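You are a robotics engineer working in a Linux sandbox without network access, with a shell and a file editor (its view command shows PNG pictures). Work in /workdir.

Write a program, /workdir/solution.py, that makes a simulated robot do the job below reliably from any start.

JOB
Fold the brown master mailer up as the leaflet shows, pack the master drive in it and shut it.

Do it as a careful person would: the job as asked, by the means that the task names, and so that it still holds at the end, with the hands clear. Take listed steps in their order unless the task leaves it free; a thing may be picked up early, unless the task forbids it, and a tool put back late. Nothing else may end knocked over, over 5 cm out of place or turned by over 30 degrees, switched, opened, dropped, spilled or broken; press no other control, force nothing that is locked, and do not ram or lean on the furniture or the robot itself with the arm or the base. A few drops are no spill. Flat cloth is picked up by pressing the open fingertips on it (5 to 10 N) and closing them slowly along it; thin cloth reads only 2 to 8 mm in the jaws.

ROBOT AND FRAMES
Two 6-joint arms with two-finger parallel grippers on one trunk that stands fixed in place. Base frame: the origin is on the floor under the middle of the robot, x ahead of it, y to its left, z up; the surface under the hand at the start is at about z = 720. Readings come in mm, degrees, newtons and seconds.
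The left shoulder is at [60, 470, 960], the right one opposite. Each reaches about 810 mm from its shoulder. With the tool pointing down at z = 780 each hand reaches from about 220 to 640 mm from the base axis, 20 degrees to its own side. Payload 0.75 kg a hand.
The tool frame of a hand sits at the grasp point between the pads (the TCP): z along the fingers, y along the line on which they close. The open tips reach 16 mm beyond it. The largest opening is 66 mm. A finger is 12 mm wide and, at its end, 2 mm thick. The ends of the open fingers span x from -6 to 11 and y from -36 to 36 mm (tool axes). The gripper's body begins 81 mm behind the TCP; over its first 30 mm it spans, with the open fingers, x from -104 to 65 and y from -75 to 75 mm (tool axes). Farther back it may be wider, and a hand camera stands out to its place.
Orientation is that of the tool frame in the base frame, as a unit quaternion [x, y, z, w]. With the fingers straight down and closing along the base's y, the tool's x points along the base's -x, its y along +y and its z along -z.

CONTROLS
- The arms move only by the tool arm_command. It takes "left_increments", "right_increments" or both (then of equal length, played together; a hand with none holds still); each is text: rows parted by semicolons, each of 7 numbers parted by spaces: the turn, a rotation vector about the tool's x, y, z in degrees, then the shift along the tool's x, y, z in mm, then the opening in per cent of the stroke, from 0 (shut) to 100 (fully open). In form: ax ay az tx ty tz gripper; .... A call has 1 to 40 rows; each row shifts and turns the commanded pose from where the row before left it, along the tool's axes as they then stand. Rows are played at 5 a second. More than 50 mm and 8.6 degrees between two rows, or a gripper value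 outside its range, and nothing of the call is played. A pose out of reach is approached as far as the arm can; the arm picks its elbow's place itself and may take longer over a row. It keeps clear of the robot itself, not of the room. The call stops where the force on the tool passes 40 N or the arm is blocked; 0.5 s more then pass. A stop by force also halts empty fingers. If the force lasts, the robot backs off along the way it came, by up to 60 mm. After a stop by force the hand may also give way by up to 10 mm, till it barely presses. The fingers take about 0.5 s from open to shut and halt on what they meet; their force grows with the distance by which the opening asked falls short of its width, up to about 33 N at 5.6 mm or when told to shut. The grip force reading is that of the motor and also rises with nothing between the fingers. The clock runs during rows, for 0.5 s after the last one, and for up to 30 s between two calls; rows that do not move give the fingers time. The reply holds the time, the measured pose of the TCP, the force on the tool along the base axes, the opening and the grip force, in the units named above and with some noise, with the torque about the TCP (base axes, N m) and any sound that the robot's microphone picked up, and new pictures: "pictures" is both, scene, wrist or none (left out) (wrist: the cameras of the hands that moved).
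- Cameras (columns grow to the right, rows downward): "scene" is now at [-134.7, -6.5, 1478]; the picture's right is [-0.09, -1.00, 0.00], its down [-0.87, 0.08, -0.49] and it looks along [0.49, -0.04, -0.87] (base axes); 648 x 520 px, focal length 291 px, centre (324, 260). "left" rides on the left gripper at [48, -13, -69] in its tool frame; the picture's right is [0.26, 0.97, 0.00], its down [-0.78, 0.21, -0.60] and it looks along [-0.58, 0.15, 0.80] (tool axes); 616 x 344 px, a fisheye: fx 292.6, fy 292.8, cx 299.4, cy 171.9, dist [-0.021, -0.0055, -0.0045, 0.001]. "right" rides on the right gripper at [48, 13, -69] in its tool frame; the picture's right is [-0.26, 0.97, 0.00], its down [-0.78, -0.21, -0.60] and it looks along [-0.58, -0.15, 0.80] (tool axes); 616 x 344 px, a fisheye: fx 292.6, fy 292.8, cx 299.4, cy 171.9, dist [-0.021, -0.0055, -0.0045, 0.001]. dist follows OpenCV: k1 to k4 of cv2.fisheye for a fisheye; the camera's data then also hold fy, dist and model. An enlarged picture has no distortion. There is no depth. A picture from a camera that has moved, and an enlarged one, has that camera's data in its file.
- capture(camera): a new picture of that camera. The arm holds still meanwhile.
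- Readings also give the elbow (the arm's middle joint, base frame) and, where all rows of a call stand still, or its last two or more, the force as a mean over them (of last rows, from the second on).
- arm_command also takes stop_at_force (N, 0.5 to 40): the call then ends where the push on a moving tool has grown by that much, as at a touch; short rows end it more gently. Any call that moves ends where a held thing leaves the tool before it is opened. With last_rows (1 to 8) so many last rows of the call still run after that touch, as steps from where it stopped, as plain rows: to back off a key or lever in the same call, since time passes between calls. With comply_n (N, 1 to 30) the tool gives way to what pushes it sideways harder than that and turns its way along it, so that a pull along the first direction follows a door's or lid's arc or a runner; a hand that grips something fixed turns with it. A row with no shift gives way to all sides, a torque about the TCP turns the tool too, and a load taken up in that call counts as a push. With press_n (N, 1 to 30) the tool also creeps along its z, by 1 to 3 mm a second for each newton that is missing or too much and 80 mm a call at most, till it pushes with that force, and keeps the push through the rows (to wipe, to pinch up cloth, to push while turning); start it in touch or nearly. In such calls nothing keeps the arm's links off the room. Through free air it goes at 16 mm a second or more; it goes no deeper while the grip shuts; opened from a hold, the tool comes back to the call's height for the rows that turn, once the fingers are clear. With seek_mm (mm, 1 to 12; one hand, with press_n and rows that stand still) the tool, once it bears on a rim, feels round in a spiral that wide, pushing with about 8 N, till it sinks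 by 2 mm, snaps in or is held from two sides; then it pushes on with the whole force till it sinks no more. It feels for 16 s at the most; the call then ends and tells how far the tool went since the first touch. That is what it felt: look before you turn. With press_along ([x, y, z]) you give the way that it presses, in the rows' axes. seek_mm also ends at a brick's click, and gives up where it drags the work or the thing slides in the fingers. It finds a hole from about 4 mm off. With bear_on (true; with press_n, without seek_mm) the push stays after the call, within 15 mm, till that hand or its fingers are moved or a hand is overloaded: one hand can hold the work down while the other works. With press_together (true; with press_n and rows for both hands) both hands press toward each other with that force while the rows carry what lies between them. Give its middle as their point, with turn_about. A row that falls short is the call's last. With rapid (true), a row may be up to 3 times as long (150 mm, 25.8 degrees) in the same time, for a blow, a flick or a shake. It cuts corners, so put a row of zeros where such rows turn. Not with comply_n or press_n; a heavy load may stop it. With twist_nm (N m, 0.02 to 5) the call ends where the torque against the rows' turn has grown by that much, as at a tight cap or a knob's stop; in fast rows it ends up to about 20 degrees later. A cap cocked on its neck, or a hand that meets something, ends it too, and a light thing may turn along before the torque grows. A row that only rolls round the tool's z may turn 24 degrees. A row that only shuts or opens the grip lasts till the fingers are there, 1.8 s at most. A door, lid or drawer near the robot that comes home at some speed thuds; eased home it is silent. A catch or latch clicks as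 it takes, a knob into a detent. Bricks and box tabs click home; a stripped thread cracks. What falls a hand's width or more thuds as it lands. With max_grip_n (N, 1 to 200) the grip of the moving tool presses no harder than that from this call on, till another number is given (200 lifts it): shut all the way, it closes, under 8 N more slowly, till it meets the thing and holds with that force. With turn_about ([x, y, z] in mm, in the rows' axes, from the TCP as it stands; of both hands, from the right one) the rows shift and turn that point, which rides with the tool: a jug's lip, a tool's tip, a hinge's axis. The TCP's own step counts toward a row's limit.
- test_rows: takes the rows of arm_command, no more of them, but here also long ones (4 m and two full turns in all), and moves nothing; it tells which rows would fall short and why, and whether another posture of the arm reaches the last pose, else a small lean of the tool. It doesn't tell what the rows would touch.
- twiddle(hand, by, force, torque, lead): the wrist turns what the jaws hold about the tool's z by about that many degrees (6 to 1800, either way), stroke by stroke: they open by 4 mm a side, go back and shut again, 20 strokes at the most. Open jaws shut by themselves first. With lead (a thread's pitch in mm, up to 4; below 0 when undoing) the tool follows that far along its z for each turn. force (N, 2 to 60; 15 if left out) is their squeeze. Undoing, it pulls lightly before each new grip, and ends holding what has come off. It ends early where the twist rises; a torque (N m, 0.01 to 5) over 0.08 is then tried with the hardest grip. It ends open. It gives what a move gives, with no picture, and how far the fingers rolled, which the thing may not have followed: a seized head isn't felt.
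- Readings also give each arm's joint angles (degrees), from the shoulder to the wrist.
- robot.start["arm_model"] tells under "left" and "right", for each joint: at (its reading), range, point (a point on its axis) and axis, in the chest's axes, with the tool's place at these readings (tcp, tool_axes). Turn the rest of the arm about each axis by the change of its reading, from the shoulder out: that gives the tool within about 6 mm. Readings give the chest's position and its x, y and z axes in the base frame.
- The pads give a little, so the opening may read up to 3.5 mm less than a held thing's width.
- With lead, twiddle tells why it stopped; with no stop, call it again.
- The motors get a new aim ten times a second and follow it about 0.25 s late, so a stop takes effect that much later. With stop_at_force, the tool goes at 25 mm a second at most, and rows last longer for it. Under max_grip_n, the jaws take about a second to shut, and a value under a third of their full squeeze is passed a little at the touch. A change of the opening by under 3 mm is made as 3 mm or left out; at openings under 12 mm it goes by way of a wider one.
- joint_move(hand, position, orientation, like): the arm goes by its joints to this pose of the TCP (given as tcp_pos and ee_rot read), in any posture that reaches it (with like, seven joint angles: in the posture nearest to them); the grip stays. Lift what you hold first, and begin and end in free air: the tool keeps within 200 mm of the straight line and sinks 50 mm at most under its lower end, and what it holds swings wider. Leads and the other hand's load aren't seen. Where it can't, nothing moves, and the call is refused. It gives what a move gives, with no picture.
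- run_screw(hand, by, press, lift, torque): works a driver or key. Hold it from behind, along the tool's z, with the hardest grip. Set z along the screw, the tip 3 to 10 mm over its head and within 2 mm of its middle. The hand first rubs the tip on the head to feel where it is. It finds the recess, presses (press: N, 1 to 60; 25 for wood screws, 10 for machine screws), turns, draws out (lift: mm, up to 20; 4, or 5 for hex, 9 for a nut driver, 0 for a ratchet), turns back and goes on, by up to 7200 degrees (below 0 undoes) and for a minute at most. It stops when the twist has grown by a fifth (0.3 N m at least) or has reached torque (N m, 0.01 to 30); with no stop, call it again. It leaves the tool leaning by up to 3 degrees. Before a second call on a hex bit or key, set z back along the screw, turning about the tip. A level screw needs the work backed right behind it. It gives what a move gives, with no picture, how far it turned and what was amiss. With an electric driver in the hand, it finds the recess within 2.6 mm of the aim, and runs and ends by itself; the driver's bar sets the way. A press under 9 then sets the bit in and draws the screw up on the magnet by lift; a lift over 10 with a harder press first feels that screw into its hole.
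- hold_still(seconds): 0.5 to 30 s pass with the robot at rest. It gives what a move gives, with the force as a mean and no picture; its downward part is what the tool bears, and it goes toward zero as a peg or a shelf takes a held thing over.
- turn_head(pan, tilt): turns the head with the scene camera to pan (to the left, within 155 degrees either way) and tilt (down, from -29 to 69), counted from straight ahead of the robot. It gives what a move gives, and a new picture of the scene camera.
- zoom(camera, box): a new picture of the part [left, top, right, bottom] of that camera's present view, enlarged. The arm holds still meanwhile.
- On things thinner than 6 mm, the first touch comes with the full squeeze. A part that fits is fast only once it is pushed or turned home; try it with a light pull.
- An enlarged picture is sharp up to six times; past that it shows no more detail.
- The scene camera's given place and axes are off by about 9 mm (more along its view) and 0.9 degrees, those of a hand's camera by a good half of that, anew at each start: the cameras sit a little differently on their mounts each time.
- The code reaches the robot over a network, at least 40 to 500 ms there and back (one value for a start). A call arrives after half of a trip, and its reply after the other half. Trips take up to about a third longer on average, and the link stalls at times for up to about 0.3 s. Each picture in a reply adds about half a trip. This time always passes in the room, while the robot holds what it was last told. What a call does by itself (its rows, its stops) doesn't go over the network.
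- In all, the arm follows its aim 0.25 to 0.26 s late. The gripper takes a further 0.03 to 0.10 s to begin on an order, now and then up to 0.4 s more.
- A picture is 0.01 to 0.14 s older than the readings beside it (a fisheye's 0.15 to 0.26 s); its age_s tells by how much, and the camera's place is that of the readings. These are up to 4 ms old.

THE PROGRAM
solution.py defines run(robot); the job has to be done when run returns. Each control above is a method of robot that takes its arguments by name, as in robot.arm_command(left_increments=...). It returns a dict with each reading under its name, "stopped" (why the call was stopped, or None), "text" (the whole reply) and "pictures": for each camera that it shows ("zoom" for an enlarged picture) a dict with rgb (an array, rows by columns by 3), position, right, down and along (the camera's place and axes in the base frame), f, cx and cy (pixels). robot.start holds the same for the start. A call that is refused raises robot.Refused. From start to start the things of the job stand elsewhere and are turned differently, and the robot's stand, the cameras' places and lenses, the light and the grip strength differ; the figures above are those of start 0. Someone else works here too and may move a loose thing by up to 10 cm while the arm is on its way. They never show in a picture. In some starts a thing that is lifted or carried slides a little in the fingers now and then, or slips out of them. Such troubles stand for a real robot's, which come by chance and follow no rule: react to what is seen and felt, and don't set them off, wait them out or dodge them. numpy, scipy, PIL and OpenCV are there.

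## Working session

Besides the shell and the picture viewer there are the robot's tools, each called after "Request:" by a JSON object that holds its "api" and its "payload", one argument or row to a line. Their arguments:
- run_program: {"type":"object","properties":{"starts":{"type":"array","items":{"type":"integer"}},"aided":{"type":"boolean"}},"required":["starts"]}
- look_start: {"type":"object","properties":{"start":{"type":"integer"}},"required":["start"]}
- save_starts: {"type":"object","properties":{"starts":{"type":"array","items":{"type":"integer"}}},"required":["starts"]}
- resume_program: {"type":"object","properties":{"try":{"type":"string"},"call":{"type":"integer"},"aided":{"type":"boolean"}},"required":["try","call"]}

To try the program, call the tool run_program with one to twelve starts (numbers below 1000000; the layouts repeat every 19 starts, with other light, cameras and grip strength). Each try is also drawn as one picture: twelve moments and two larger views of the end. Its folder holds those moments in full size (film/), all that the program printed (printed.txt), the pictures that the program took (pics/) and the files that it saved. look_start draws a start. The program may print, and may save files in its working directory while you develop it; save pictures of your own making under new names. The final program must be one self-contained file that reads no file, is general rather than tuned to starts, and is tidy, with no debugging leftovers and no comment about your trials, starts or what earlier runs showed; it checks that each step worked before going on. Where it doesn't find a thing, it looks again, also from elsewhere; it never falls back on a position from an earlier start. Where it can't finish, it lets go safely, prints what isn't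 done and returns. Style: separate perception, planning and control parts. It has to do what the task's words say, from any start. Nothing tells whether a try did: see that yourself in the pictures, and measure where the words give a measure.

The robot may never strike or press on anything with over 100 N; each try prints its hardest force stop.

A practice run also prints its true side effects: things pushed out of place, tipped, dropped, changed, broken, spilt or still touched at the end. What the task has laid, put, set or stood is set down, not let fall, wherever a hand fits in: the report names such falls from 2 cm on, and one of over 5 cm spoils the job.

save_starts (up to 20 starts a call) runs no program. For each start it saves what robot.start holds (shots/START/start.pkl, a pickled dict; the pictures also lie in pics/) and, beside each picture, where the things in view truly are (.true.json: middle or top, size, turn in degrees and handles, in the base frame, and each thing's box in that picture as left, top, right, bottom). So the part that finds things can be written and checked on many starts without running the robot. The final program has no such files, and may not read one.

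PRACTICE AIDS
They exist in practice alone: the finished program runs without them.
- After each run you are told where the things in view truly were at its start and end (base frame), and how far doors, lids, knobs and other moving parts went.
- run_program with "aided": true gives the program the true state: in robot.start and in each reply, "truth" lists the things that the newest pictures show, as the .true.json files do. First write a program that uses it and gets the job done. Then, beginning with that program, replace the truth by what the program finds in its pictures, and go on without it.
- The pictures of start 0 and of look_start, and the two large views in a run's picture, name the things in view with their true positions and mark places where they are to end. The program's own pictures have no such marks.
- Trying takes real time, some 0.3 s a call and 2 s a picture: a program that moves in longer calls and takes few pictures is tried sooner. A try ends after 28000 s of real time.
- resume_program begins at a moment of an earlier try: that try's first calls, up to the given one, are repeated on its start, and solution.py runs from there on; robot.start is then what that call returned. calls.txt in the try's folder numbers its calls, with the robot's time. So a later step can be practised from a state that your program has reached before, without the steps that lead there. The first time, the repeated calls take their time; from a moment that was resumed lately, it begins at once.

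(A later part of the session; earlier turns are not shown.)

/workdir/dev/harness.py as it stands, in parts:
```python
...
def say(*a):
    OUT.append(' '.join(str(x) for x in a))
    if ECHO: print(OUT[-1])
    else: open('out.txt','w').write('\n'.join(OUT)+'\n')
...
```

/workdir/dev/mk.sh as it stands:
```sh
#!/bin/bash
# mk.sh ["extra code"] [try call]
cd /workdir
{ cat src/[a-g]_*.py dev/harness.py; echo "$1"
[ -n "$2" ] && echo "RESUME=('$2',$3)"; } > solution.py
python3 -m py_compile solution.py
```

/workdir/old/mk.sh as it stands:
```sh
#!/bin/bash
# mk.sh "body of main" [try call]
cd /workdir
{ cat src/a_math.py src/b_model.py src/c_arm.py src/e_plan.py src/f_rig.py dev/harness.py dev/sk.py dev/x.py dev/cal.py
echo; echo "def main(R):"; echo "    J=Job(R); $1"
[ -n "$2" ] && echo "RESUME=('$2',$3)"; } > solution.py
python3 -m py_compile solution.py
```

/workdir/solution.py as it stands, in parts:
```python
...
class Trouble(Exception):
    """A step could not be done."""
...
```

View /tmp/ear.png

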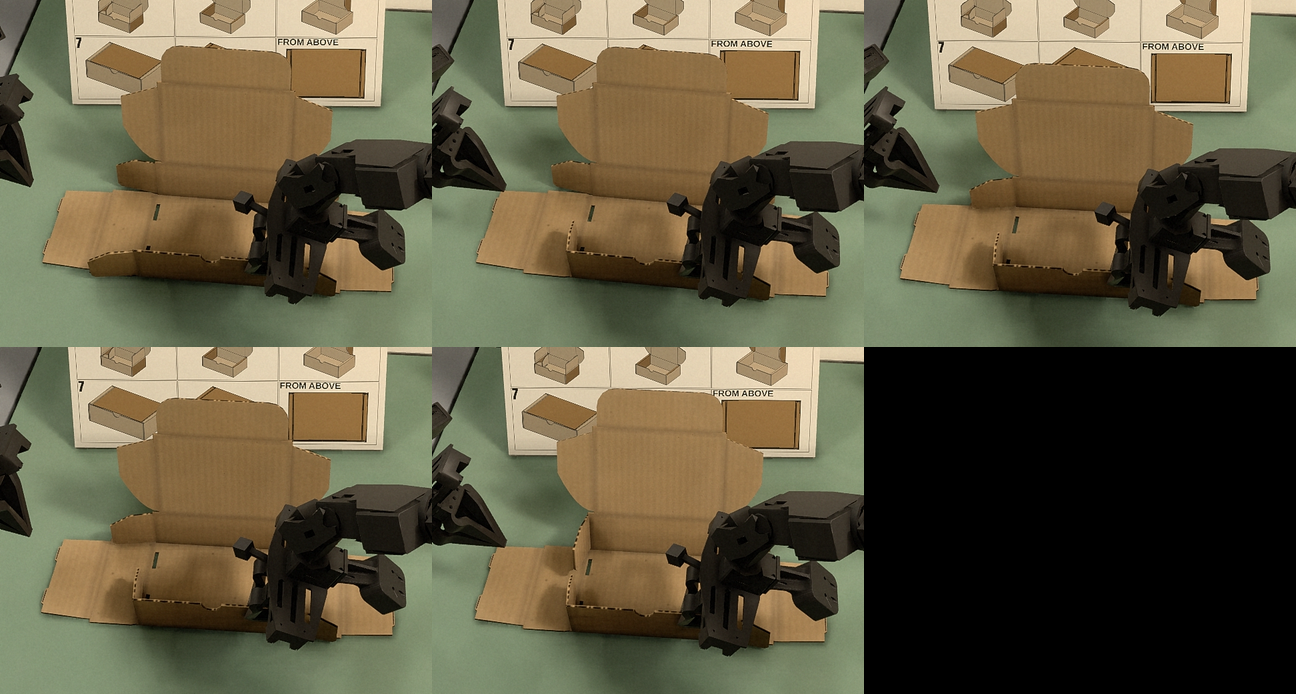

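```bash
cd /workdir; sed -n 1,75p runs/047_start101/out.txt | cut -c1-170 | grep -v "see " | sed -n 10,50p; grep -h -i "drive" runs/045_start101/out.txt | head -12 | cut -c1-200; cat dev/harness.py | head -120
```

```text
17 34 get_bearings (279 117 -83) |l -4 163 100 e -1 0 -0 F 2 3 -0 o66 |r 215 138 99 e 0 1 -1 F -1 3 -2 o66 
19 36 get_bearings |l -1 193 79 e -1 0 -1 F 2 3 -1 o66 |r 218 166 79 e -1 -1 -1 F -2 2 -1 o66 
21 38 get_bearings |l -10 194 69 e 0 0 -1 F 0 1 2 o66 |r 228 166 69 e 0 0 -1 F -2 3 -1 o66 
23 43 withdraw (278 118 -83) |l -197 56 241 e 0 1 1 F -1 -3 0 o66 |r 380 -13 240 e 1 0 -0 F 1 -2 -0 o66 
   cal 7 [ -0.6  -0.1   0.2  -2.   -0.1  -0.5  -0.7  -0.   -0.9   2.5  -2.1  -2.3 -11.7   7.3   0.5  -3.2] [] 1.9s
   cal 15 [ -0.2  -0.1   0.4  -2.   -0.1  -0.8  -0.7   0.   -0.2   4.1  -2.3   1.7 -17.6   5.8  -0.2  -3.6] [] 2.0s
   drive 472.7 -81.3 -72 ([467.0, -90.0, 730.0], -73.0, 0)
   drive 472.7 -81.3 -72 ([467.0, -90.0, 730.0], -73.0, 0)
   drive 472.7 -81.3 -72 ([467.0, -90.0, 730.0], -73.0, 0)
33 60 carry_drive (279 118 -83) |r 220 170 115 e 0 0 -1 F -4 5 1 o66 
34 62 carry_drive |r 221 168 49 e 1 -2 -2 F 0 0 -1 o66 
   drive 472.7 -81.4 -72 ([467.0, -90.0, 730.0], -73.0, 0)
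36 64 grip_drive |r 220 170 7 e 0 0 1 F -2 2 -1 o66 
37 66 grip_drive |r 220 170 6 e 0 0 -0 F -4 6 -2 o49 
38 68 set_down |r 266 183 19 e 3 0 -4 F 4 -6 3 o49 
39 70 set_down |r 265 186 6 e 2 2 0 F -3 6 -9 o49 
40 73 set_down |r 265 185 112 e 2 1 1 F 0 0 2 o50 
41 79 withdraw (278 118 -83) |r 379 -13 239 e 0 -1 -1 F 2 -3 -1 o65 
   drive 495.6 -122.6 90 ([490.0, -132.0, 730.0], 89.0, 0)
45 84 feel_card |l -123 2 74 e 1 -1 0 F 0 -1 -1 o0 |r 115 3 72 e 0 -3 -1 F -3 2 -1 o0 
47 86 feel_card |l -123 2 18 e 1 -1 -1 F 2 2 -2 o0 |r 115 5 18 e -1 -1 -1 F -1 1 -2 o0 
48 88 feel_card (279 117 -83) |l -125 1 3 e 0 -2 -1 F -1 2 -10 o0 |r 115 6 1 e 0 0 -2 F -1 2 -10 o0 
49 92 drag_along (305 102 -90) |l -125 2 3 e 1 -3 0 F 1 8 -14 o0 |r 117 6 1 e 3 1 -0 F 7 -1 -7 o0 
50 94 drag_along (306 100 -91) |l -127 3 7 e 1 1 -1 F -1 -2 4 o0 |r 118 4 2 e 6 -1 -5 F 0 0 3 o0 
51 95 drag_along |l -129 1 71 e -1 -1 -2 F 0 0 2 o0 |r 112 8 71 e 0 3 0 F 1 0 3 o0 
53 101 feel_card |l -107 173 73 e -2 1 -0 F 1 3 -1 o0 |r 53 156 73 e 0 1 -1 F -3 2 -2 o0 
55 103 feel_card |l -107 173 18 e -1 2 -1 F 1 3 -1 o0 |r 54 156 19 e 2 1 0 F -4 3 -2 o0 
56 105 feel_card (307 101 -90) |l -106 173 3 e -2 2 -1 F 3 3 -14 o0 |r 54 157 5 e 0 3 1 F -3 1 -13 o0 
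57 107 lay_out |l -106 171 62 e -2 0 -2 F -1 -5 3 o0 |r 57 152 61 e 3 -2 -3 F 3 -2 3 o0 
   cal 14 [ -0.2  -0.1   0.3  -1.9  -0.1  -0.7  -0.8  -0.1  -0.3   3.8  -2.3   1.8 -16.3   5.4  -0.2  -3.2] [ 0.2 -0.4 -0.   0.6] 2.2s
59 112 pry_wing |l -134 180 99 e 1 -1 -1 F -1 0 3 o66 |r 51 177 107 e 0 0 3 F 3 -2 2 o0 
61 114 hold |r 52 177 21 e 1 1 -0 F -2 3 -2 o0 
62 117 hold (308 102 -90) |r 53 177 7 e 0 3 3 F -2 0 -27 o0 
64 119 pry_wing |l -134 178 13 e 0 -2 -2 F 1 1 -1 o66 
65 121 pry_wing |l -133 180 0 e 0 0 1 F 5 7 -14 o65 
66 128 pry_wing lw=5 |l -132 179 1 e 0 -1 -1 F 0 1 -1 o66 |r 53 177 7 e 0 3 3 F -2 2 -26 o0 
67 133 pry_wing (309 103 -90) lw=62 |l -102 178 27 e 2 -2 -1 F 4 2 -1 o66 |r 53 177 7 e 0 3 3 F -4 1 -27 o0 
68 134 pry_wing lw=30 |l -143 182 29 e -2 3 -1 F -2 -5 2 o66 
70 143 back_wall |l -138 149 12 e -1 2 -0 F 0 -2 -1 o66 
71 145 unhold (308 102 -91) |r 55 174 21 e 3 -2 -2 F 4 -3 3 o0 
72 148 hold |r 55 -18 20 e -1 -3 -2 F 2 -2 4 o0 
   drive 555.9 -79.1 -74 ([550.0, -88.0, 730.0], -74.0, 0)
   drive 555.8 -79.1 -74 ([550.0, -88.0, 730.0], -74.0, 0)
   drive 555.9 -79.1 -74 ([550.0, -88.0, 730.0], -74.0, 0)
## laying the blank out: the drive is out of reach
   drive 555.8 -79.1 -74 ([550.0, -88.0, 730.0], -74.0, 0)
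   drive 555.8 -79.1 -74 ([550.0, -88.0, 730.0], -74.0, 0)
## laying the blank out: the drive is out of reach
   drive 555.8 -79.1 -74 ([550.0, -88.0, 730.0], -74.0, 0)
   drive 555.8 -79.1 -74 ([550.0, -88.0, 730.0], -74.0, 0)
## laying the blank out: the drive is out of reach
## Not done: laying the blank out, raising the back wall, raising the front wall, folding the left ears in, folding the right ears in, rolling the right side wall in, rolling the left side wall in, fo
# ---- development harness: logging, truth-based eyes, record/resume ----
import sys, pickle, time, glob
np.set_printoptions(precision=1,suppress=True,linewidth=220)
_TN={'front':'front wall','back':'back wall','lid':'lid','tuck':'tuck flap','front ear':'front ear','back ear':'back ear','outer':'outer wall','top':'wall top','inner':'inner wall','wing':'lid wing'}
_AB={'front':'F','back':'B','lid':'lid','tuck':'tuck','front ear':'fe','back ear':'be','outer':'o','top':'t','inner':'i','wing':'w'}
def _tn(n): return 'brown master mailer '+(_TN[n] if isinstance(n,str) else HAND[n[1]]+' '+_TN[n[0]])
def ab(n): return _AB[n] if isinstance(n,str) else HAND[n[1]][0]+_AB[n[0]]
def true_angles(r):
    T={x['name']:x for x in r.get('truth',[])}
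    return {n:T[_tn(n)]['now'] for n in PANELS if n!='base' and _tn(n) in T}
def true_drive(r):
    for x in r.get('truth',[]):
        if x['name']=='master drive': return x
def true_pose(r,known={}):
    T={x['name']:x for x in r.get('truth',[])}; A={**known,**true_angles(r)}; P=[];Q=[]; b=T.get('brown master mailer')
    if b: P.append((0,0)); Q.append(b['centre'][:2])
    for n,(par,p,_,_) in PANELS.items():
        if par is None or _tn(n) not in T or n[0]=='wing': continue
        q=par; ok=True
        while q!='base': ok&=q in A; q=PANELS[q][0]
        if ok: P.append(panel_point(par,A,p[0],{'back ear':83.5,'front ear':-83.5}.get(n[0],p[1]),MID)[:2]); Q.append(T[_tn(n)]['pivot'][:2])
    if len(P)<2 and not b: return None
    P=np.array(P,float);Q=np.array(Q,float); p=P-P.mean(0); q=Q-Q.mean(0); y=np.radians(b['yaw']) if b else 0; w=3e3 if b else 0
    yaw=np.degrees(np.arctan2((p[:,0]*q[:,1]-p[:,1]*q[:,0]).sum()+w*np.sin(y),(p*q).sum()+w*np.cos(y)))
    return on_table(*(Q.mean(0)-turn((0,0,1),yaw)[:2,:2]@P.mean(0)),yaw)
OUT=[]; FINE=False; ECHO=False; T00=time.time(); RESUME=None
def say(*a):
    OUT.append(' '.join(str(x) for x in a))
    if ECHO: print(OUT[-1])
    else: open('out.txt','w').write('\n'.join(OUT)+'\n')
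class Rec:
    def __init__(s,robot):
        s._r=robot; s.Refused=robot.Refused; s._old=[]; s.rig=None; s.A={}; s.shown={}; s.P=None; s.ptxt=''
        if RESUME and not ECHO: s._old=pickle.load(open(glob.glob('/workdir/runs/'+RESUME[0]+'*/rec.pkl')[0],'rb'))[:RESUME[1]+1]
        s.start=s._old[0][2] if s._old else robot.start; s._log=[('start',{},s.start)]
    def note(s,i,name,kw,r):
        f=sys._getframe(2)
        while f.f_code.co_name in ('go','swing','together','play','wait','look','picture','<lambda>','_look','track','looking_round'): f=f.f_back
        s.A.update(true_angles(r)); P=true_pose(r,s.A); s.P=s.P if P is None else P; t='%d %.0f %s'%(i,r.get('time',0),f.f_code.co_name if name=='arm_command' else name[:4])
        if s.P is not None:
            b=[x for x in r.get('truth',[]) if x['name']=='brown master mailer']
            p=' (%.0f %.0f %.0f%s)'%(s.P[0,3],s.P[1,3],yaw_of(s.P),' t%g'%b[0]['tilt'] if b and b[0]['tilt'] else '')
            if p!=s.ptxt: t+=p; s.ptxt=p
        for n,a in s.A.items():
            if abs(a-s.shown.get(n,0))>=1.5: t+=' %s=%.0f'%(ab(n),a); s.shown[n]=a
        for sd,h in HAND.items():
            if s.rig and h+'_increments' in kw:
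                arm=s.rig.arms[sd]; M=arm.model.chain(arm.joints(r))[0]; I=inverse(s.rig.work if s.P is None else s.P); v=lambda x:' '.join(('%.1f' if FINE else '%.0f')%(a+1e-9) for a in x).replace('-0 ','0 ')
                t+=' |%s %s e %s F %s o%.0f'%(h[0],v(apply(I@M,arm.way.contact)),v(I[:3,:3]@(apply(M,arm.way.contact)-arm.way.tip)),v(-I[:3,:3]@r[h+'_wrist_force']),r[h+'_opening'])
        x=' '.join(l for l in r.get('text','').split('\n') if not l.startswith(('left_','right_','chest','head','time','left joints allow','right joints allow','stops so far','taken')))
        if name!='zoom': say(t,'' if 'of its own' in x else x[:200])
    def __getattr__(s,name):
        def f(**kw):
            i=len(s._log)
            if i<len(s._old):
                assert s._old[i][0]==name,(i,name,s._old[i][0]); r=s._old[i][2]
                if s._old[i][1]!=kw: say('!! differs',i)
            else:
                try: r=getattr(s._r,name)(**kw)
                except s.Refused as e: r=dict(refused=str(e))
            s._log.append((name,kw,r))
            if 'refused' in r: say('REFUSED',r['refused']); raise s.Refused(r['refused'])
            s.note(i,name,kw,r); return r
        return f

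_print=print
def print(*a):
    if ECHO: _print(*a)
    else: say('##',*a); _print(*a)
LOOKS=[]
_Eyes=Eyes
class Eyes(_Eyes):
    def track(s,pose):
        R=s.robot; before=dict(s.angles); worked=dict(s.expected); out=_Eyes.track(s,pose); share,p,A,_=out
        LOOKS.append(dict(i=len(R._log)-1,pose=pose,before=before,angles={**before,**worked},worked=worked,out=(p,A,share),mount=s.mount,screens=s.screens(),P=R.P,A=dict(R.A),pal=vars(s.palette),clutter=list(s.clutter)))
        if R.P is not None:
            d=inverse(R.P)@p
            say('   see %d sh %.2f d(%.1f %.1f %.1f)'%(len(R._log)-1,share,d[0,3],d[1,3],yaw_of(d)),' '.join('%s %.0f/%.0f'%(ab(n),A[n],R.A.get(n,0)) for n in A if n in worked or (n in('back','lid') and abs(A[n]-R.A.get(n,0))>3)))
        else: say('   see %d sh %.2f (%.0f %.0f %.0f)'%(len(R._log)-1,share,p[0,3],p[1,3],yaw_of(p)),' '.join('%s %.0f'%(ab(n),A[n]) for n in A if n in worked or n in('back','lid')))
        return out
    def measure_by_edge(s,name): _Eyes.measure_by_edge(s,name); say('   edge',ab(name),s.angles[name],s.robot.A.get(name))
    def top_is_even(s):
        r=_Eyes.top_is_even(s); say('   even',r,[round(float(s.view.roughness(apply(s.pose,block(steps(u-4,u+4,2),steps(-42,42,1),[WALL+CARD]))).reshape(5,-1).mean(0).max()),2) for u in (-64,64)]); return r
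    def drive_near(s,guess,height=0.):
        p=_Eyes.drive_near(s,guess,height); d=true_drive(s.robot._log[-1][2])
        say('   drive',None if p is None else '%.1f %.1f %.0f'%(p[0,3],p[1,3],wrap(yaw_of(p),180)),d and (d['centre'],wrap(d['yaw'],180),d['tilt'])); return p
_Cal=Calibration
class Calibration(_Cal):
    def fit(s,reach):
        t=time.process_time(); n=_Cal.fit(s,reach); tips=np.vstack(hand_solids(0)[:2])
        say('   cal',n,s.x,np.array([apply(s.tool(s.x,sd,q),tips)[:,2].min()-z for sd,q,z in s.touches]),'%.1fs'%(time.process_time()-t)); return n
class TruthEyes:
    def __init__(s,robot,screens): s.R=robot; s.pose=None; s.angles={n:0. for n in PANELS if n!='base'}
    def look(s): s.R.capture(camera='scene'); s.angles.update(s.R.A); s.pose=s.R.P
    def expect(s,a): pass
    def measure_by_edge(s,n): pass
    def top_is_even(s): return True
    def crowding(s,p): return 0
    def find_drive(s): d=true_drive(s.R.capture(camera='scene')); return on_table(*d['centre'][:2],d['yaw'])
    def drive_near(s,guess,height=0): return s.find_drive()
    drive_is_inside=_Eyes.drive_is_inside
_Job=Job
class Job(_Job):
    def __init__(s,robot): _Job.__init__(s,robot); robot.rig=s.rig; globals()['J']=s
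    def steps(s): return _Job.steps(s)[FIRST:LAST]
FIRST=0; LAST=None
_run=run
def run(robot):
    R=Rec(robot)
    try: _run(R)
    except Exception:
        import traceback; say(traceback.format_exc()); raise
    finally:
        if not ECHO: pickle.dump(R._log,open('rec.pkl','wb')); pickle.dump(LOOKS,open('looks.pkl','wb'))
```

```bash
cd /workdir; cp solution.py /tmp/final_v1.py; rm -rf /tmp/src_v7; cp -r src /tmp/src_v7; grep -v "   see" runs/045_start101/out.txt | sed -n 12,22p | cut -c1-120; dev/mk.sh "LAST=2" 045_start101 23; tail -2 solution.py
```

```text
21 39 get_bearings |l -11 194 69 e -1 0 -1 F 0 1 2 o66 |r 228 166 69 e -1 0 -1 F -2 3 -1 o66 
23 44 withdraw (278 118 -83) |l -197 55 241 e 0 0 1 F -2 -3 0 o66 |r 379 -13 240 e 1 0 0 F 1 -2 -0 o66 
   cal 7 [ -0.6   0.    0.1  -2.1  -0.2  -0.4  -0.7  -0.1  -0.9   2.7  -2.   -2.1 -11.6   7.6   0.4  -3.4] [] 1.7s
   cal 15 [ -0.1  -0.1   0.4  -2.   -0.1  -0.7  -0.7  -0.1  -0.1   4.   -2.3   1.9 -17.1   5.5  -0.3  -4.1] [] 1.9s
   drive 555.9 -79.1 -74 ([550.0, -88.0, 730.0], -74.0, 0)
   drive 555.8 -79.1 -74 ([550.0, -88.0, 730.0], -74.0, 0)
   drive 555.9 -79.1 -74 ([550.0, -88.0, 730.0], -74.0, 0)
## laying the blank out: the drive is out of reach
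33 55 draw_back |l -206 56 237 e -1 -1 0 F -1 -2 -0 o66 
34 57 draw_back |l -216 58 286 e 0 0 -0 F 1 0 2 o66 
35 58 rise |l -217 59 286 e 0 1 0 F 0 0 3 o66 
LAST=2
RESUME=('045_start101',23)
```

Request:
{"api": "resume_program", "payload": {
  "try": "045_start101",
  "call": 23,
  "aided": true
}}

```text
start 101: the program ran to its end; ended at 128 s after 45 calls; force stops 0; side effects: none; picture: runs/050_start101/film.png
truly, at the start (base frame, mm): brown master mailer middle [278.0, 118.0, 721.0], turned -83.0 degrees; master drive middle [467.0, -90.0, 730.0], turned 107.0 degrees; brown master mailer inside top [282.0, 118.0, 723.0], turned -83.0 degrees; brown master mailer right wall top middle [295.0, -26.0, 721.0], turned to 0.0 degrees (shut 90.0, open 0.0); brown master mailer right inner wall middle [299.0, -55.0, 721.0], turned to 0.0 degrees (shut 90.0, open 0.0); brown master mailer right outer wall middle [292.0, 3.0, 721.0], turned to -0.0 degrees (shut 90.0, open 0.0); brown master mailer right front ear middle [210.0, -1.0, 721.0], turned to -0.0 degrees (shut 90.0, open 0.0); brown master mailer right back ear middle [372.0, 18.0, 721.0], turned to 0.0 degrees (shut 90.0, open 0.0); brown master mailer left lid wing middle [432.0, 232.0, 721.0], turned to 0.0 degrees (shut 90.0, open 0.0); brown master mailer front wall middle [196.0, 108.0, 721.0], turned to 0.0 degrees (shut 90.0, open 0.0); brown master mailer left back ear middle [347.0, 236.0, 721.0], turned to 0.0 degrees (shut 90.0, open 0.0); brown master mailer back wall middle [361.0, 127.0, 721.0], turned to -0.0 degrees (shut 90.0, open 0.0); brown master mailer right lid wing middle [454.0, 41.0, 721.0], turned to 0.0 degrees (shut 90.0, open 0.0); brown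 master mailer left inner wall middle [258.0, 291.0, 721.0], turned to 0.0 degrees (shut 90.0, open 0.0); brown master mailer left wall top middle [262.0, 261.0, 721.0], turned to 0.0 degrees (shut 90.0, open 0.0); microphone grille middle [270.0, -295.0, 753.0], turned -90.0 degrees
truly, at the end (base frame, mm): brown master mailer middle [306.0, 101.0, 722.0], turned -89.0 degrees; master drive middle [488.0, -131.0, 730.0], turned 90.0 degrees; brown master mailer inside top [310.0, 101.0, 723.0], turned -89.0 degrees; brown master mailer left lid wing middle [471.0, 199.0, 722.0], turned to 0.0 degrees (shut 90.0, open 0.0); brown master mailer right lid wing middle [473.0, 7.0, 722.0], turned to 0.2 degrees (shut 90.0, open 0.0); brown master mailer lid middle [471.0, 103.0, 722.0], turned to 0.0 degrees (shut 90.0, open 0.0); brown master mailer right back ear middle [390.0, -8.0, 722.0], turned to 0.1 degrees (shut 90.0, open 0.0); brown master mailer left back ear middle [387.0, 212.0, 722.0], turned to 0.0 degrees (shut 90.0, open 0.0); brown master mailer back wall middle [390.0, 102.0, 722.0], turned to -0.0 degrees (shut 90.0, open 0.0); brown master mailer tuck flap middle [549.0, 104.0, 722.0], turned to 0.0 degrees (shut 90.0, open 0.0); brown master mailer right outer wall middle [308.0, -14.0, 722.0], turned to 0.0 degrees (shut 90.0, open 0.0); brown master mailer right wall top middle [308.0, -44.0, 722.0], turned to 0.4 degrees (shut 90.0, open 0.0); brown master mailer left outer wall middle [305.0, 216.0, 722.0], turned to 0.0 degrees (shut 90.0, open 0.0); brown master mailer left wall top middle [305.0, 246.0, 722.0], turned to 0.7 degrees (shut 90.0, open 0.0); brown master mailer right inner wall middle [309.0, -73.0, 722.0], turned to -0.0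 degrees (shut 90.0, open 0.0); brown master mailer left inner wall middle [304.0, 275.0, 722.0], turned to -0.0 degrees (shut 90.0, open 0.0)
truly, parts that move: brown master mailer right wall top turns from 90 (shut) to 0 (open) degrees: 0 at the start, 0 to 0.4 on the way, 0.4 at the end; brown master mailer right inner wall turns from 90 (shut) to 0 (open) degrees: 0 at the start, 0 to 0 on the way, -0 at the end; brown master mailer right outer wall turns from 90 (shut) to 0 (open) degrees: -0 at the start, -0 to -0 on the way, 0 at the end; brown master mailer right front ear turns from 90 (shut) to 0 (open) degrees: -0 at the start, -0 to -0 on the way, 0 at the end; brown master mailer right back ear turns from 90 (shut) to 0 (open) degrees: 0 at the start, 0 to 0.1 on the way, 0.1 at the end; brown master mailer left lid wing turns from 90 (shut) to 0 (open) degrees: 0 at the start, -0.1 to 0 on the way, 0 at the end; brown master mailer front wall turns from 90 (shut) to 0 (open) degrees: 0 at the start, 0 to 0.1 on the way, 0.1 at the end; brown master mailer left back ear turns from 90 (shut) to 0 (open) degrees: 0 at the start, 0 to 0 on the way, 0 at the end
The mailer is folded, packed and shut.
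```

```bash
cd /workdir; grep -v "   see" runs/050_start101/out.txt | sed -n 15,42p | cut -c1-130
```

```text
   cal 15 [ -0.1  -0.1   0.4  -2.   -0.1  -0.7  -0.7  -0.1  -0.1   4.   -2.3   1.9 -17.1   5.5  -0.3  -4.1] [] 2.0s
   drive 555.9 -79.2 -74 ([550.0, -88.0, 730.0], -74.0, 0)
   drive 555.9 -79.2 -74 ([550.0, -88.0, 730.0], -74.0, 0)
   drive 555.9 -79.2 -74 ([550.0, -88.0, 730.0], -74.0, 0)
33 59 nudge_drive |r 228 244 112 e 1 0 1 F -3 5 1 o0 
   drive 555.9 -79.2 -74 ([550.0, -88.0, 730.0], -74.0, 0)
35 61 hold (279 118 -83) |r 229 243 36 e 3 -1 -3 F 0 -1 -2 o0 
36 63 hold |r 227 244 21 e 1 0 -0 F -1 1 -12 o0 
37 66 drag_along |r 226 194 21 e 5 1 -0 F 3 -8 -5 o0 
38 68 drag_along |r 224 189 21 e 3 -4 -4 F 1 -1 4 o0 
39 70 drag_along |r 218 194 93 e -3 0 3 F 1 0 2 o0 
40 75 withdraw (278 118 -83) |r 379 -14 240 e 1 -1 -0 F 1 -2 1 o66 
   drive 508.0 -82.3 -74 ([502.0, -91.0, 730.0], -75.0, 0)
43 81 carry_drive (279 118 -83) |r 226 205 116 e 1 0 0 F -3 7 0 o66 
44 83 carry_drive |r 226 202 50 e 1 -2 -1 F 1 -1 -2 o66 
   drive 508.1 -82.4 -74 ([502.0, -91.0, 730.0], -75.0, 0)
46 85 grip_drive (279 117 -83) |r 224 204 5 e -2 -1 -1 F -3 5 -2 o66 
47 87 grip_drive |r 223 205 5 e -3 0 -1 F -3 4 -3 o49 
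48 88 set_down (279 118 -83) |r 265 183 18 e 2 -1 -5 F 4 -6 4 o49 
49 91 set_down |r 263 185 5 e 0 1 -1 F -2 3 -7 o49 
50 94 set_down |r 264 184 112 e 1 0 1 F 1 -1 2 o49 
51 98 withdraw (278 118 -83) |r 378 -13 239 e 0 0 -1 F 2 -3 -0 o65 
   drive 494.3 -122.4 -90 ([488.0, -131.0, 730.0], -90.0, 0)
55 103 feel_card |l -124 5 74 e 0 1 1 F -1 0 -1 o0 |r 114 3 73 e -2 -2 -1 F -3 1 -2 o0 
57 105 feel_card |l -125 4 18 e 0 1 -0 F 1 0 -2 o0 |r 113 4 19 e -3 -3 1 F -1 1 -1 o0 
58 107 feel_card |l -126 3 2 e -2 -1 -1 F 5 3 -19 o0 |r 115 4 2 e -1 -3 -1 F -5 5 -14 o0 
59 110 drag_along (305 100 -89) |l -126 3 3 e 2 -4 0 F 2 9 -16 o0 |r 116 4 2 e 4 1 0 F 6 -1 -6 o0 
60 112 drag_along (306 100 -89) |l -128 6 6 e 0 1 -1 F -1 -3 3 o0 |r 115 3 5 e 3 1 -2 F 3 -3 4 o0 
```

```bash
cd /workdir; cat > /tmp/fx.py <<'E'
_plan_drag=plan_drag; _ONCE=set()
def plan_drag(models,start,goal,flat):
    if 'drag' in _ONCE: return _plan_drag(models,start,goal,flat)
    _ONCE.add('drag'); old=itertools.product
    class It:
        @staticmethod
        def product(*a): return old(*a) if len(a)!=2 else ()
    g=globals(); it=g['itertools']; g['itertools']=It
    try: p=_plan_drag(models,start,goal,flat)
    finally: g['itertools']=it
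    say('## one-hand drag',list(p)); return p
_J2=Job
class Job(_J2):
    def raise_side(s,side):
        _J2.raise_side(s,side)
        if side not in _ONCE:
            _ONCE.add(side); raise Trouble('test stop after the sweep')
E
dev/mk.sh "$(cat /tmp/fx.py)"; tail -3 solution.py
```

```text
        _J2.raise_side(s,side)
        if side not in _ONCE:
            _ONCE.add(side); raise Trouble('test stop after the sweep')
```

Request:
{"api": "run_program", "payload": {
  "starts": [140,148,149],
  "aided": true
}}

```text
start 140: the program ran to its end; ended at 706 s after 295 calls; force stops 0; side effects: none; picture: runs/051_start140/film.png
truly, at the start (base frame, mm): brown master mailer middle [345.0, 90.0, 721.0], turned -125.0 degrees; master drive middle [491.0, -219.0, 730.0], turned -123.0 degrees; brown master mailer inside top [348.0, 88.0, 723.0], turned -125.0 degrees; brown master mailer left outer wall middle [411.0, 184.0, 721.0], turned to -0.0 degrees (shut 90.0, open 0.0); brown master mailer left wall top middle [428.0, 209.0, 721.0], turned to 0.0 degrees (shut 90.0, open 0.0); brown master mailer left front ear middle [341.0, 227.0, 721.0], turned to -0.0 degrees (shut 90.0, open 0.0); brown master mailer right back ear middle [349.0, -47.0, 721.0], turned to 0.0 degrees (shut 90.0, open 0.0); brown master mailer left inner wall middle [445.0, 233.0, 721.0], turned to 0.0 degrees (shut 90.0, open 0.0); brown master mailer left back ear middle [475.0, 133.0, 721.0], turned to 0.0 degrees (shut 90.0, open 0.0); brown master mailer right lid wing middle [426.0, -84.0, 721.0], turned to 0.0 degrees (shut 90.0, open 0.0); brown master mailer front wall middle [277.0, 137.0, 721.0], turned to 0.0 degrees (shut 90.0, open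 0.0); brown master mailer right inner wall middle [245.0, -53.0, 721.0], turned to 0.0 degrees (shut 90.0, open 0.0); brown master mailer right wall top middle [262.0, -29.0, 721.0], turned to 0.0 degrees (shut 90.0, open 0.0); brown master mailer right outer wall middle [279.0, -4.0, 721.0], turned to -0.0 degrees (shut 90.0, open 0.0); brown master mailer back wall middle [413.0, 42.0, 721.0], turned to -0.0 degrees (shut 90.0, open 0.0); brown master mailer lid middle [480.0, -4.0, 721.0], turned to -0.0 degrees (shut 90.0, open 0.0)
truly, at the end (base frame, mm): brown master mailer middle [340.0, 52.0, 721.0], turned -90.0 degrees; master drive middle [336.0, 51.0, 733.0], turned -90.0 degrees; brown master mailer inside top [344.0, 52.0, 723.0], turned -90.0 degrees; microphone grille middle [270.0, -395.0, 753.0], turned -90.0 degrees; microphone capsule middle [360.0, -395.0, 745.0], turned -90.0 degrees; brown master mailer left wall top middle [341.0, 137.0, 775.0], turned to 80.0 degrees (shut 90.0, open 0.0); microphone sleeve middle [450.0, -395.0, 768.0], turned -90.0 degrees; brown master mailer left outer wall middle [341.0, 140.0, 748.0], turned to 89.6 degrees (shut 90.0, open 0.0); brown master mailer left front ear middle [309.0, 137.0, 747.0], turned to 89.5 degrees (shut 90.0, open 0.0); brown master mailer left inner wall middle [341.0, 133.0, 750.0], turned to 99.1 degrees (shut 90.0, open 0.0); brown master mailer left lid wing middle [341.0, 125.0, 753.0], turned to 99.8 degrees (shut 90.0, open 0.0); brown master mailer left back ear middle [372.0, 137.0, 746.0], turned to 89.5 degrees (shut 90.0, open 0.0); brown master mailer right wall top middle [340.0, -34.0, 775.0], turned to 81.0 degrees (shut 90.0, open 0.0); brown master mailer right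 outer wall middle [340.0, -37.0, 748.0], turned to 89.5 degrees (shut 90.0, open 0.0); brown master mailer right front ear middle [308.0, -33.0, 747.0], turned to 89.5 degrees (shut 90.0, open 0.0); brown master mailer right inner wall middle [340.0, -30.0, 750.0], turned to 98.2 degrees (shut 90.0, open 0.0)
truly, parts that move: brown master mailer left outer wall turns from 90 (shut) to 0 (open) degrees: -0 at the start, -0 to 90.6 on the way, 89.6 at the end; brown master mailer left wall top turns from 90 (shut) to 0 (open) degrees: 0 at the start, 0 to 99.5 on the way, 80 at the end; brown master mailer left front ear turns from 90 (shut) to 0 (open) degrees: -0 at the start, -24.4 to 163 on the way, 89.5 at the end; brown master mailer right back ear turns from 90 (shut) to 0 (open) degrees: 0 at the start, -16.6 to 157.2 on the way, 89.5 at the end; brown master mailer left inner wall turns from 90 (shut) to 0 (open) degrees: 0 at the start, 0 to 100.3 on the way, 99.1 at the end; brown master mailer left back ear turns from 90 (shut) to 0 (open) degrees: 0 at the start, -35.8 to 160.2 on the way, 89.5 at the end; brown master mailer right lid wing turns from 90 (shut) to 0 (open) degrees: 0 at the start, -0.2 to 172 on the way, 98.8 at the end; brown master mailer front wall turns from 90 (shut) to 0 (open) degrees: 0 at the start, -0.1 to 146.9 on the way, 89.2 at the end
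rolling the right side wall in: test stop after the sweep
rolling the left side wall in: test stop after the sweep
The mailer is folded, packed and shut.

start 148: the program ran to its end; ended at 727 s after 295 calls; force stops 0; side effects: none; picture: runs/051_start148/film.png
truly, at the start (base frame, mm): brown master mailer middle [290.0, 245.0, 721.0], turned -53.0 degrees; master drive middle [440.0, 25.0, 730.0], turned 52.0 degrees; brown master mailer inside top [293.0, 247.0, 723.0], turned -53.0 degrees; brown master mailer right inner wall middle [394.0, 105.0, 721.0], turned to 0.0 degrees (shut 90.0, open 0.0); brown master mailer right front ear middle [290.0, 108.0, 721.0], turned to -0.0 degrees (shut 90.0, open 0.0); brown master mailer right wall top middle [377.0, 128.0, 721.0], turned to 0.0 degrees (shut 90.0, open 0.0); brown master mailer left lid wing middle [366.0, 421.0, 721.0], turned to 0.0 degrees (shut 90.0, open 0.0); brown master mailer left back ear middle [290.0, 381.0, 721.0], turned to 0.0 degrees (shut 90.0, open 0.0); brown master mailer right outer wall middle [359.0, 152.0, 721.0], turned to -0.0 degrees (shut 90.0, open 0.0); brown master mailer lid middle [422.0, 343.0, 721.0], turned to -0.0 degrees (shut 90.0, open 0.0); brown master mailer back wall middle [357.0, 294.0, 721.0], turned to -0.0 degrees (shut 90.0, open 0.0); brown master mailer left outer wall middle [222.0, 337.0, 721.0], turned to -0.0 degrees (shut 90.0, open 0.0); brown master mailer tuck flap middle [484.0, 389.0, 721.0], turned to -0.0 degrees (shut 90.0, open 0.0); brown master mailer left wall top middle [204.0, 361.0, 721.0], turned to 0.0 degrees (shut 90.0, open 0.0); brown master mailer left inner wall middle [186.0, 384.0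, 721.0], turned to 0.0 degrees (shut 90.0, open 0.0); brown master mailer right back ear middle [421.0, 206.0, 721.0], turned to 0.0 degrees (shut 90.0, open 0.0)
truly, at the end (base frame, mm): brown master mailer middle [359.0, 59.0, 721.0], turned -85.0 degrees; master drive middle [362.0, 52.0, 733.0], turned 93.0 degrees; brown master mailer inside top [362.0, 59.0, 723.0], turned -85.0 degrees; microphone sleeve middle [400.0, -245.0, 768.0], turned -90.0 degrees; microphone grille middle [220.0, -245.0, 753.0], turned -90.0 degrees; microphone capsule middle [310.0, -245.0, 745.0], turned -90.0 degrees; valve microphone chassis middle [330.0, -385.0, 796.0], turned -90.0 degrees; brown master mailer left wall top middle [352.0, 144.0, 775.0], turned to 79.7 degrees (shut 90.0, open 0.0); brown master mailer left outer wall middle [351.0, 147.0, 748.0], turned to 89.6 degrees (shut 90.0, open 0.0); brown master mailer left front ear middle [320.0, 141.0, 747.0], turned to 89.5 degrees (shut 90.0, open 0.0); brown master mailer left inner wall middle [352.0, 140.0, 750.0], turned to 99.4 degrees (shut 90.0, open 0.0); brown master mailer left lid wing middle [353.0, 132.0, 753.0], turned to 102.1 degrees (shut 90.0, open 0.0); brown master mailer left back ear middle [383.0, 146.0, 746.0], turned to 89.5 degrees (shut 90.0, open 0.0); brown master mailer right wall top middle [365.0, -26.0, 775.0], turned to 82.8 degrees (shut 90.0, open 0.0); brown master mailer right front ear middle [333.0, -29.0, 747.0], turned to 89.5 degrees (shut 90.0, open 0.0); brown master mailer right outer wall middle [366.0, -29.0, 748.0], turned to 89.5 degrees (shut 90.0, open 0.0)
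truly, parts that move: brown master mailer right inner wall turns from 90 (shut) to 0 (open) degrees: 0 at the start, -5.3 to 97.4 on the way, 96.4 at the end; brown master mailer right front ear turns from 90 (shut) to 0 (open) degrees: -0 at the start, -17.7 to 149.3 on the way, 89.5 at the end; brown master mailer right wall top turns from 90 (shut) to 0 (open) degrees: 0 at the start, -7.4 to 95.4 on the way, 82.8 at the end; brown master mailer left lid wing turns from 90 (shut) to 0 (open) degrees: 0 at the start, -33.7 to 172 on the way, 102.1 at the end; brown master mailer left back ear turns from 90 (shut) to 0 (open) degrees: 0 at the start, -45.9 to 162.7 on the way, 89.5 at the end; brown master mailer right outer wall turns from 90 (shut) to 0 (open) degrees: -0 at the start, -0.1 to 90.6 on the way, 89.5 at the end; brown master mailer lid turns from 90 (shut) to 0 (open) degrees: -0 at the start, -74.7 to 91.2 on the way, 91.2 at the end; brown master mailer back wall turns from 90 (shut) to 0 (open) degrees: -0 at the start, -0.1 to 92.4 on the way, 91.2 at the end
rolling the right side wall in: test stop after the sweep
rolling the left side wall in: test stop after the sweep
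The mailer is folded, packed and shut.

start 149: the program ran to its end; ended at 549 s after 225 calls; force stops 0; side effects: none; picture: runs/051_start149/film.png
truly, at the start (base frame, mm): brown master mailer middle [307.0, 159.0, 721.0], turned -63.0 degrees; master drive middle [294.0, -136.0, 730.0], turned -26.0 degrees; brown master mailer inside top [311.0, 161.0, 723.0], turned -63.0 degrees; brown master mailer right front ear middle [285.0, 24.0, 721.0], turned to -0.0 degrees (shut 90.0, open 0.0); brown master mailer right wall top middle [373.0, 30.0, 721.0], turned to 0.0 degrees (shut 90.0, open 0.0); brown master mailer right inner wall middle [387.0, 4.0, 721.0], turned to 0.0 degrees (shut 90.0, open 0.0); brown master mailer right outer wall middle [360.0, 57.0, 721.0], turned to -0.0 degrees (shut 90.0, open 0.0); brown master mailer left back ear middle [330.0, 294.0, 721.0], turned to 0.0 degrees (shut 90.0, open 0.0); brown master mailer left lid wing middle [411.0, 321.0, 721.0], turned to 0.0 degrees (shut 90.0, open 0.0); brown master mailer front wall middle [234.0, 121.0, 721.0], turned to 0.0 degrees (shut 90.0, open 0.0); brown master mailer left outer wall middle [255.0, 262.0, 721.0], turned to -0.0 degrees (shut 90.0, open 0.0); brown master mailer back wall middle [381.0, 197.0, 721.0], turned to -0.0 degrees (shut 90.0, open 0.0); brown master mailer left wall top middle [241.0, 288.0, 721.0], turned to 0.0 degrees (shut 90.0, open 0.0); brown master mailer lid middle [453.0, 234.0, 721.0], turned to -0.0 degrees (shut 90.0, open 0.0); brown master mailer right back ear middle [430.0, 99.0, 721.0], turned to 0.0 degrees (shut 90.0, open 0.0); brown master mailer left inner wall middle [228.0, 314.0, 721.0],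 turned to 0.0 degrees (shut 90.0, open 0.0)
truly, at the end (base frame, mm): brown master mailer middle [370.0, 51.0, 721.0], turned -89.0 degrees; master drive middle [495.0, -119.0, 730.0], turned -90.0 degrees; brown master mailer inside top [374.0, 51.0, 723.0], turned -89.0 degrees; microphone sleeve middle [400.0, -295.0, 768.0], turned -90.0 degrees; microphone grille middle [220.0, -295.0, 753.0], turned -90.0 degrees; microphone capsule middle [310.0, -295.0, 745.0], turned -90.0 degrees; brown master mailer right inner wall middle [373.0, -83.0, 788.0], turned to 0.3 degrees (shut 90.0, open 0.0); brown master mailer left lid wing middle [448.0, 149.0, 828.0], turned to -0.3 degrees (shut 90.0, open 0.0); brown master mailer left inner wall middle [366.0, 225.0, 724.0], turned to 1.1 degrees (shut 90.0, open 0.0); valve microphone chassis middle [330.0, -435.0, 796.0], turned -90.0 degrees; brown master mailer right wall top middle [373.0, -78.0, 759.0], turned to 39.7 degrees (shut 90.0, open 0.0); brown master mailer left wall top middle [367.0, 196.0, 722.0], turned to 1.1 degrees (shut 90.0, open 0.0); brown master mailer left front ear middle [335.0, 137.0, 748.0], turned to 85.0 degrees (shut 90.0, open 0.0); brown master mailer right lid wing middle [452.0, -43.0, 828.0], turned to 1.3 degrees (shut 90.0, open 0.0); brown master mailer left outer wall middle [368.0, 166.0, 722.0], turned to 0.7 degrees (shut 90.0, open 0.0); brown master mailer left back ear middle [405.0, 139.0, 751.0], turned to 84.4 degrees (shut 90.0, open 0.0)
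truly, parts that move: brown master mailer right front ear turns from 90 (shut) to 0 (open) degrees: -0 at the start, -25.2 to 172 on the way, 86.4 at the end; brown master mailer right wall top turns from 90 (shut) to 0 (open) degrees: 0 at the start, -8.7 to 75.6 on the way, 39.7 at the end; brown master mailer right inner wall turns from 90 (shut) to 0 (open) degrees: 0 at the start, -6.1 to 11.6 on the way, 0.3 at the end; brown master mailer right outer wall turns from 90 (shut) to 0 (open) degrees: -0 at the start, -0.1 to 90.3 on the way, 40.1 at the end; brown master mailer left back ear turns from 90 (shut) to 0 (open) degrees: 0 at the start, -24.1 to 159.7 on the way, 84.4 at the end; brown master mailer left lid wing turns from 90 (shut) to 0 (open) degrees: 0 at the start, -31.7 to 63.8 on the way, -0.3 at the end; brown master mailer front wall turns from 90 (shut) to 0 (open) degrees: 0 at the start, -0.1 to 147.2 on the way, 87.4 at the end; brown master mailer left outer wall turns from 90 (shut) to 0 (open) degrees: -0 at the start, -0.1 to 5.9 on the way, 0.7 at the end
rolling the right side wall in: test stop after the sweep
rolling the right side wall in: the tabs have not clicked into their slots
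rolling the right side wall in: the tabs have not clicked into their slots
Not done: rolling the right side wall in, rolling the left side wall in, folding the left wing, folding the right wing, folding the tuck flap, packing the drive, shutting the lid
```

```bash
cd /workdir; cp /tmp/final_v1.py solution.py; f=runs/051_start149/out.txt; n=$(grep -n "test stop" $f | head -1 | cut -d: -f1); sed -n "$((n-5)),\$p" $f | grep -v -E "draw_back|rise|withdraw" | cut -c1-175 | head -62; echo; for s in 140 148; do f=runs/051_start$s/out.txt; n=$(grep -n "test stop" $f | head -1 | cut -d: -f1); sed -n "$((n-1)),$((n+24))p" $f | grep -v -E "draw_back|rise|withdraw" | cut -c1-150; echo; done
```

```text
157 374 raise_side |r 210 -9 7 e -3 -3 -2 F -2 2 -2 o0 
158 376 get_under_flap (381 142 -91 t10) lo=6 lt=2 li=2 |l -42 -53 45 e -1 0 -0 F -1 -2 3 o2 
159 377 get_under_flap (383 144 -90 t9) |r 192 -8 6 e 3 1 -3 F -4 2 -2 o0 
160 380 get_under_flap (382 140 -90) lo=1 ro=16 rt=9 ri=8 |l -38 -52 35 e -2 1 1 F 2 2 -5 o2 |r 185 -9 12 e 3 0 -4 F -1 0 3 o0 
161 389 raise_side (383 140 -89) B=84 rbe=90 ro=90 rt=71 ri=12 |r 47 -11 66 e -6 -5 4 F 5 -2 0 o64 
## rolling the right side wall in: test stop after the sweep
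   see 170 sh 0.88 d(3.5 6.3 -0.6) ro 96/51 rt 118/42 ri 115/2
172 414 steady |l -88 -59 113 e -1 0 1 F 1 0 -1 o40 |r 191 -29 131 e -2 -2 1 F -2 1 -0 o0 
   see 173 sh 0.87 d(3.3 5.9 -1.1) 
174 418 steady (383 184 -98) F=89 |l -40 -52 33 e -2 -1 -1 F 0 1 -5 o2 
   see 175 sh 0.85 d(3.5 5.8 -1.1) 
176 421 slide (381 142 -89 t1) |l -38 -53 34 e -1 1 0 F 2 2 -2 o2 
177 422 slide (380 142 -89) |l -39 -52 33 e -1 0 -1 F 2 2 -7 o2 
178 425 let_go F=87 |l -89 -60 113 e -1 2 1 F -2 -2 2 o36 
   see 180 sh 0.86 d(4.2 4.7 -0.8) 
181 438 steady |l -87 -60 113 e 0 0 1 F 0 0 -2 o39 |r 193 -30 129 e -1 -2 -1 F -2 2 -1 o0 
   see 182 sh 0.85 d(4.0 4.7 -0.9) 
183 443 steady (382 142 -89) F=89 B=82 |l -38 -53 34 e -1 -1 -0 F 0 0 -7 o2 
   see 184 sh 0.82 d(4.1 4.5 -0.9) 
185 448 side_wall (381 142 -89) ro=42 rt=44 |r 93 -9 46 e -2 -4 -0 F -1 0 -3 o56 
186 450 side_wall rt=42 |r 96 -8 28 e 1 -3 -7 F -6 2 -1 o42 
187 453 slide (374 54 -88) |l -38 -53 34 e -2 2 -0 F 3 2 -2 o2 |r 96 -11 32 e -1 -2 -3 F 5 -2 3 o42 
188 454 slide (374 53 -88) |l -38 -53 34 e -2 2 -0 F 4 1 -10 o2 
189 458 seat_tabs (372 51 -87) rfe=86 |r 91 -12 28 e -2 -4 -2 F -6 2 -1 o5 
190 461 seat_tabs (373 51 -87 t1) ro=40 |r 92 -12 29 e -1 -2 -1 F -6 4 -1 o6 
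191 468 seat_tabs (372 50 -87) |r 91 -11 29 e -2 -3 -1 F -5 2 -1 o5 
192 471 seat_tabs (373 51 -87) rfe=85 |r 93 -12 30 e -1 -1 -0 F -8 3 -2 o6 
193 476 seat_tabs rt=40 |r 191 -38 128 e 0 -2 -2 F 2 -4 1 o0 
   see 194 sh 0.73 d(2.7 3.5 -1.0) 
## rolling the right side wall in: the tabs have not clicked into their slots
   see 203 sh 0.79 d(2.8 3.4 -1.1) 
204 497 steady |l -89 -60 113 e 0 1 1 F 2 2 -1 o40 |r 191 -31 129 e -1 -1 -1 F -1 2 -1 o0 
   see 205 sh 0.74 d(2.8 3.6 -1.1) 
206 502 steady (373 50 -88) F=90 B=81 |l -41 -53 32 e -2 -1 -2 F 1 0 -7 o2 
   see 207 sh 0.72 d(3.0 3.6 -1.1) 
208 506 side_wall |r 93 -9 45 e 0 -3 -1 F 0 1 -1 o56 
209 508 side_wall rfe=89 |r 95 -10 30 e 2 -4 -5 F -4 2 -1 o41 
210 510 slide (371 50 -89) |l -41 -53 32 e -2 -1 -2 F 1 1 -2 o2 |r 92 -6 34 e -1 -1 -1 F -4 3 -1 o41 
211 511 slide |l -41 -52 32 e -2 -1 -2 F -2 -1 -5 o2 
212 515 seat_tabs (370 49 -89 t1) rfe=86 |r 91 -8 30 e -1 -3 0 F -5 3 -1 o4 
213 518 seat_tabs (371 51 -88 t1) |r 91 -8 30 e -2 -2 0 F -5 5 -1 o6 
214 524 seat_tabs (370 50 -89) |r 91 -8 30 e -2 -4 -0 F -5 4 -2 o4 
215 527 seat_tabs (371 51 -88) |r 91 -8 30 e -3 -2 0 F -5 4 -3 o5 
216 532 seat_tabs (370 51 -89) |r 193 -32 130 e 0 -2 -0 F 2 -3 1 o0 
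   see 217 sh 0.74 d(2.8 3.5 -1.0) 
## rolling the right side wall in: the tabs have not clicked into their slots
## Not done: rolling the right side wall in, rolling the left side wall in, folding the left wing, folding the right wing, folding the tuck flap, packing the drive, shutting t

161 350 raise_side (381 91 -90) B=84 rbe=89 ro=89 rt=70 ri=12 |r 52 -16 66 e -4 -2 4 F 4 -3 -0 o65 
## rolling the right side wall in: test stop after the sweep
   see 170 sh 0.93 d(5.6 -1.1 0.2) ro 50/49 rt 70/41 ri 72/2
172 373 steady (383 138 -100) |l -84 -68 113 e 0 0 1 F 0 0 -1 o40 |r 195 -30 129 e -1 0 -1 F -2 1 -0 o0 
   see 173 sh 0.96 d(5.2 -1.1 0.2) 
174 377 steady (384 139 -100) |l -35 -59 34 e 0 -1 -0 F 1 1 -8 o2 
   see 175 sh 0.95 d(5.1 -1.0 0.3) 
176 380 slide (385 91 -90) F=89 |l -35 -59 34 e -2 -1 0 F 3 3 -6 o2 
177 381 slide (386 90 -90) |l -34 -59 34 e -1 0 -0 F 0 1 -6 o2 
178 384 let_go F=87 |l -83 -69 112 e 1 0 -0 F -2 -3 2 o36 
   see 180 sh 0.94 d(4.8 -1.4 0.2) 
181 393 steady |l -85 -67 114 e 0 1 2 F 0 0 -1 o42 |r 194 -30 129 e -1 1 -1 F -2 1 -1 o0 
   see 182 sh 0.94 d(4.8 -1.3 0.2) 
183 397 steady (386 90 -89) F=89 |l -36 -59 33 e -1 -2 -1 F 2 1 -8 o2 
   see 184 sh 0.94 d(4.5 -1.3 0.2) 
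185 399 raise_side |r 215 -8 7 e 1 0 -2 F -2 3 -1 o0 

161 358 raise_side (388 145 -90) rbe=89 rfe=89 ro=89 rt=74 ri=11 |r 53 -11 65 e -3 -1 3 F 6 -3 -1 o64 
## rolling the right side wall in: test stop after the sweep
   see 170 sh 0.92 d(6.9 4.4 -1.0) ro 50/50 rt 32/43 ri 38/2
172 381 steady rfe=83 |l -84 -61 111 e 1 -1 -1 F -1 0 -1 o39 |r 196 -29 129 e 0 0 -1 F -3 2 -1 o0 
   see 173 sh 0.95 d(7.4 4.1 -1.2) 
174 385 steady (381 174 -98) B=86 rfe=86 F=90 |l -34 -52 32 e 1 -1 -2 F 1 1 -9 o2 
   see 175 sh 0.94 d(7.5 4.5 -1.2) 
176 387 slide (381 148 -89) |l -33 -54 32 e 0 -1 -2 F 1 0 -1 o2 
177 388 slide (382 146 -89) |l -33 -54 33 e 1 -1 -1 F -1 0 0 o2 
178 391 let_go (381 147 -88) rfe=82 F=85 |l -83 -60 111 e 1 1 -1 F -3 -3 2 o36 
   see 180 sh 0.92 d(7.4 2.3 -1.2) 
181 403 steady |l -82 -64 111 e 1 -1 -1 F -1 0 -1 o41 |r 196 -30 128 e -1 1 -2 F -2 2 -1 o0 
   see 182 sh 0.93 d(7.6 2.5 -1.2) 
183 407 steady (382 147 -88) rfe=86 F=89 |l -34 -54 34 e 0 -1 -0 F 2 2 -10 o2 
   see 184 sh 0.92 d(7.4 2.5 -1.2) 
185 409 raise_side ro=48 |r 218 -10 7 e 1 -1 -2 F -3 2 -2 o0 
```

```bash
cd /workdir; for f in runs/04[2-7]_*/out.txt runs/051*/out.txt; do grep -v "##" $f | grep -i "click" | awk '{printf "%s ", $3} END {print ""}'; done | sort | uniq -c; grep -h -i click runs/047_start101/out.txt | cut -c1-260; grep -n "clicks" src/*.py dev/*.py
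```

```text
      6 
      1 _chunk 
     31 seat_tabs seat_tabs 
148 370 seat_tabs (370 42 -90) rbe=90 rfe=90 rt=83 ri=97 |r 79 -6 34 e -5 -3 4 F -5 2 -4 o13 heard: click, click
163 416 seat_tabs (369 42 -91) lbe=90 lt=82 li=99 lfe=90 |l -93 -6 32 e 4 0 2 F 5 3 -6 o13 heard: click, click
src/f_rig.py:87:        self.clicks = 0
src/f_rig.py:151:        self.clicks += self.reading["text"].count("click")
src/g_job.py:418:            clicks = rig.clicks
src/g_job.py:426:            self.seat_tabs(side, clicks)
src/g_job.py:463:    def seat_tabs(self, side, clicks):
src/g_job.py:470:            if rig.clicks > clicks:
dev/mc.py:34:        c=caller(); s.clicks+=1
```

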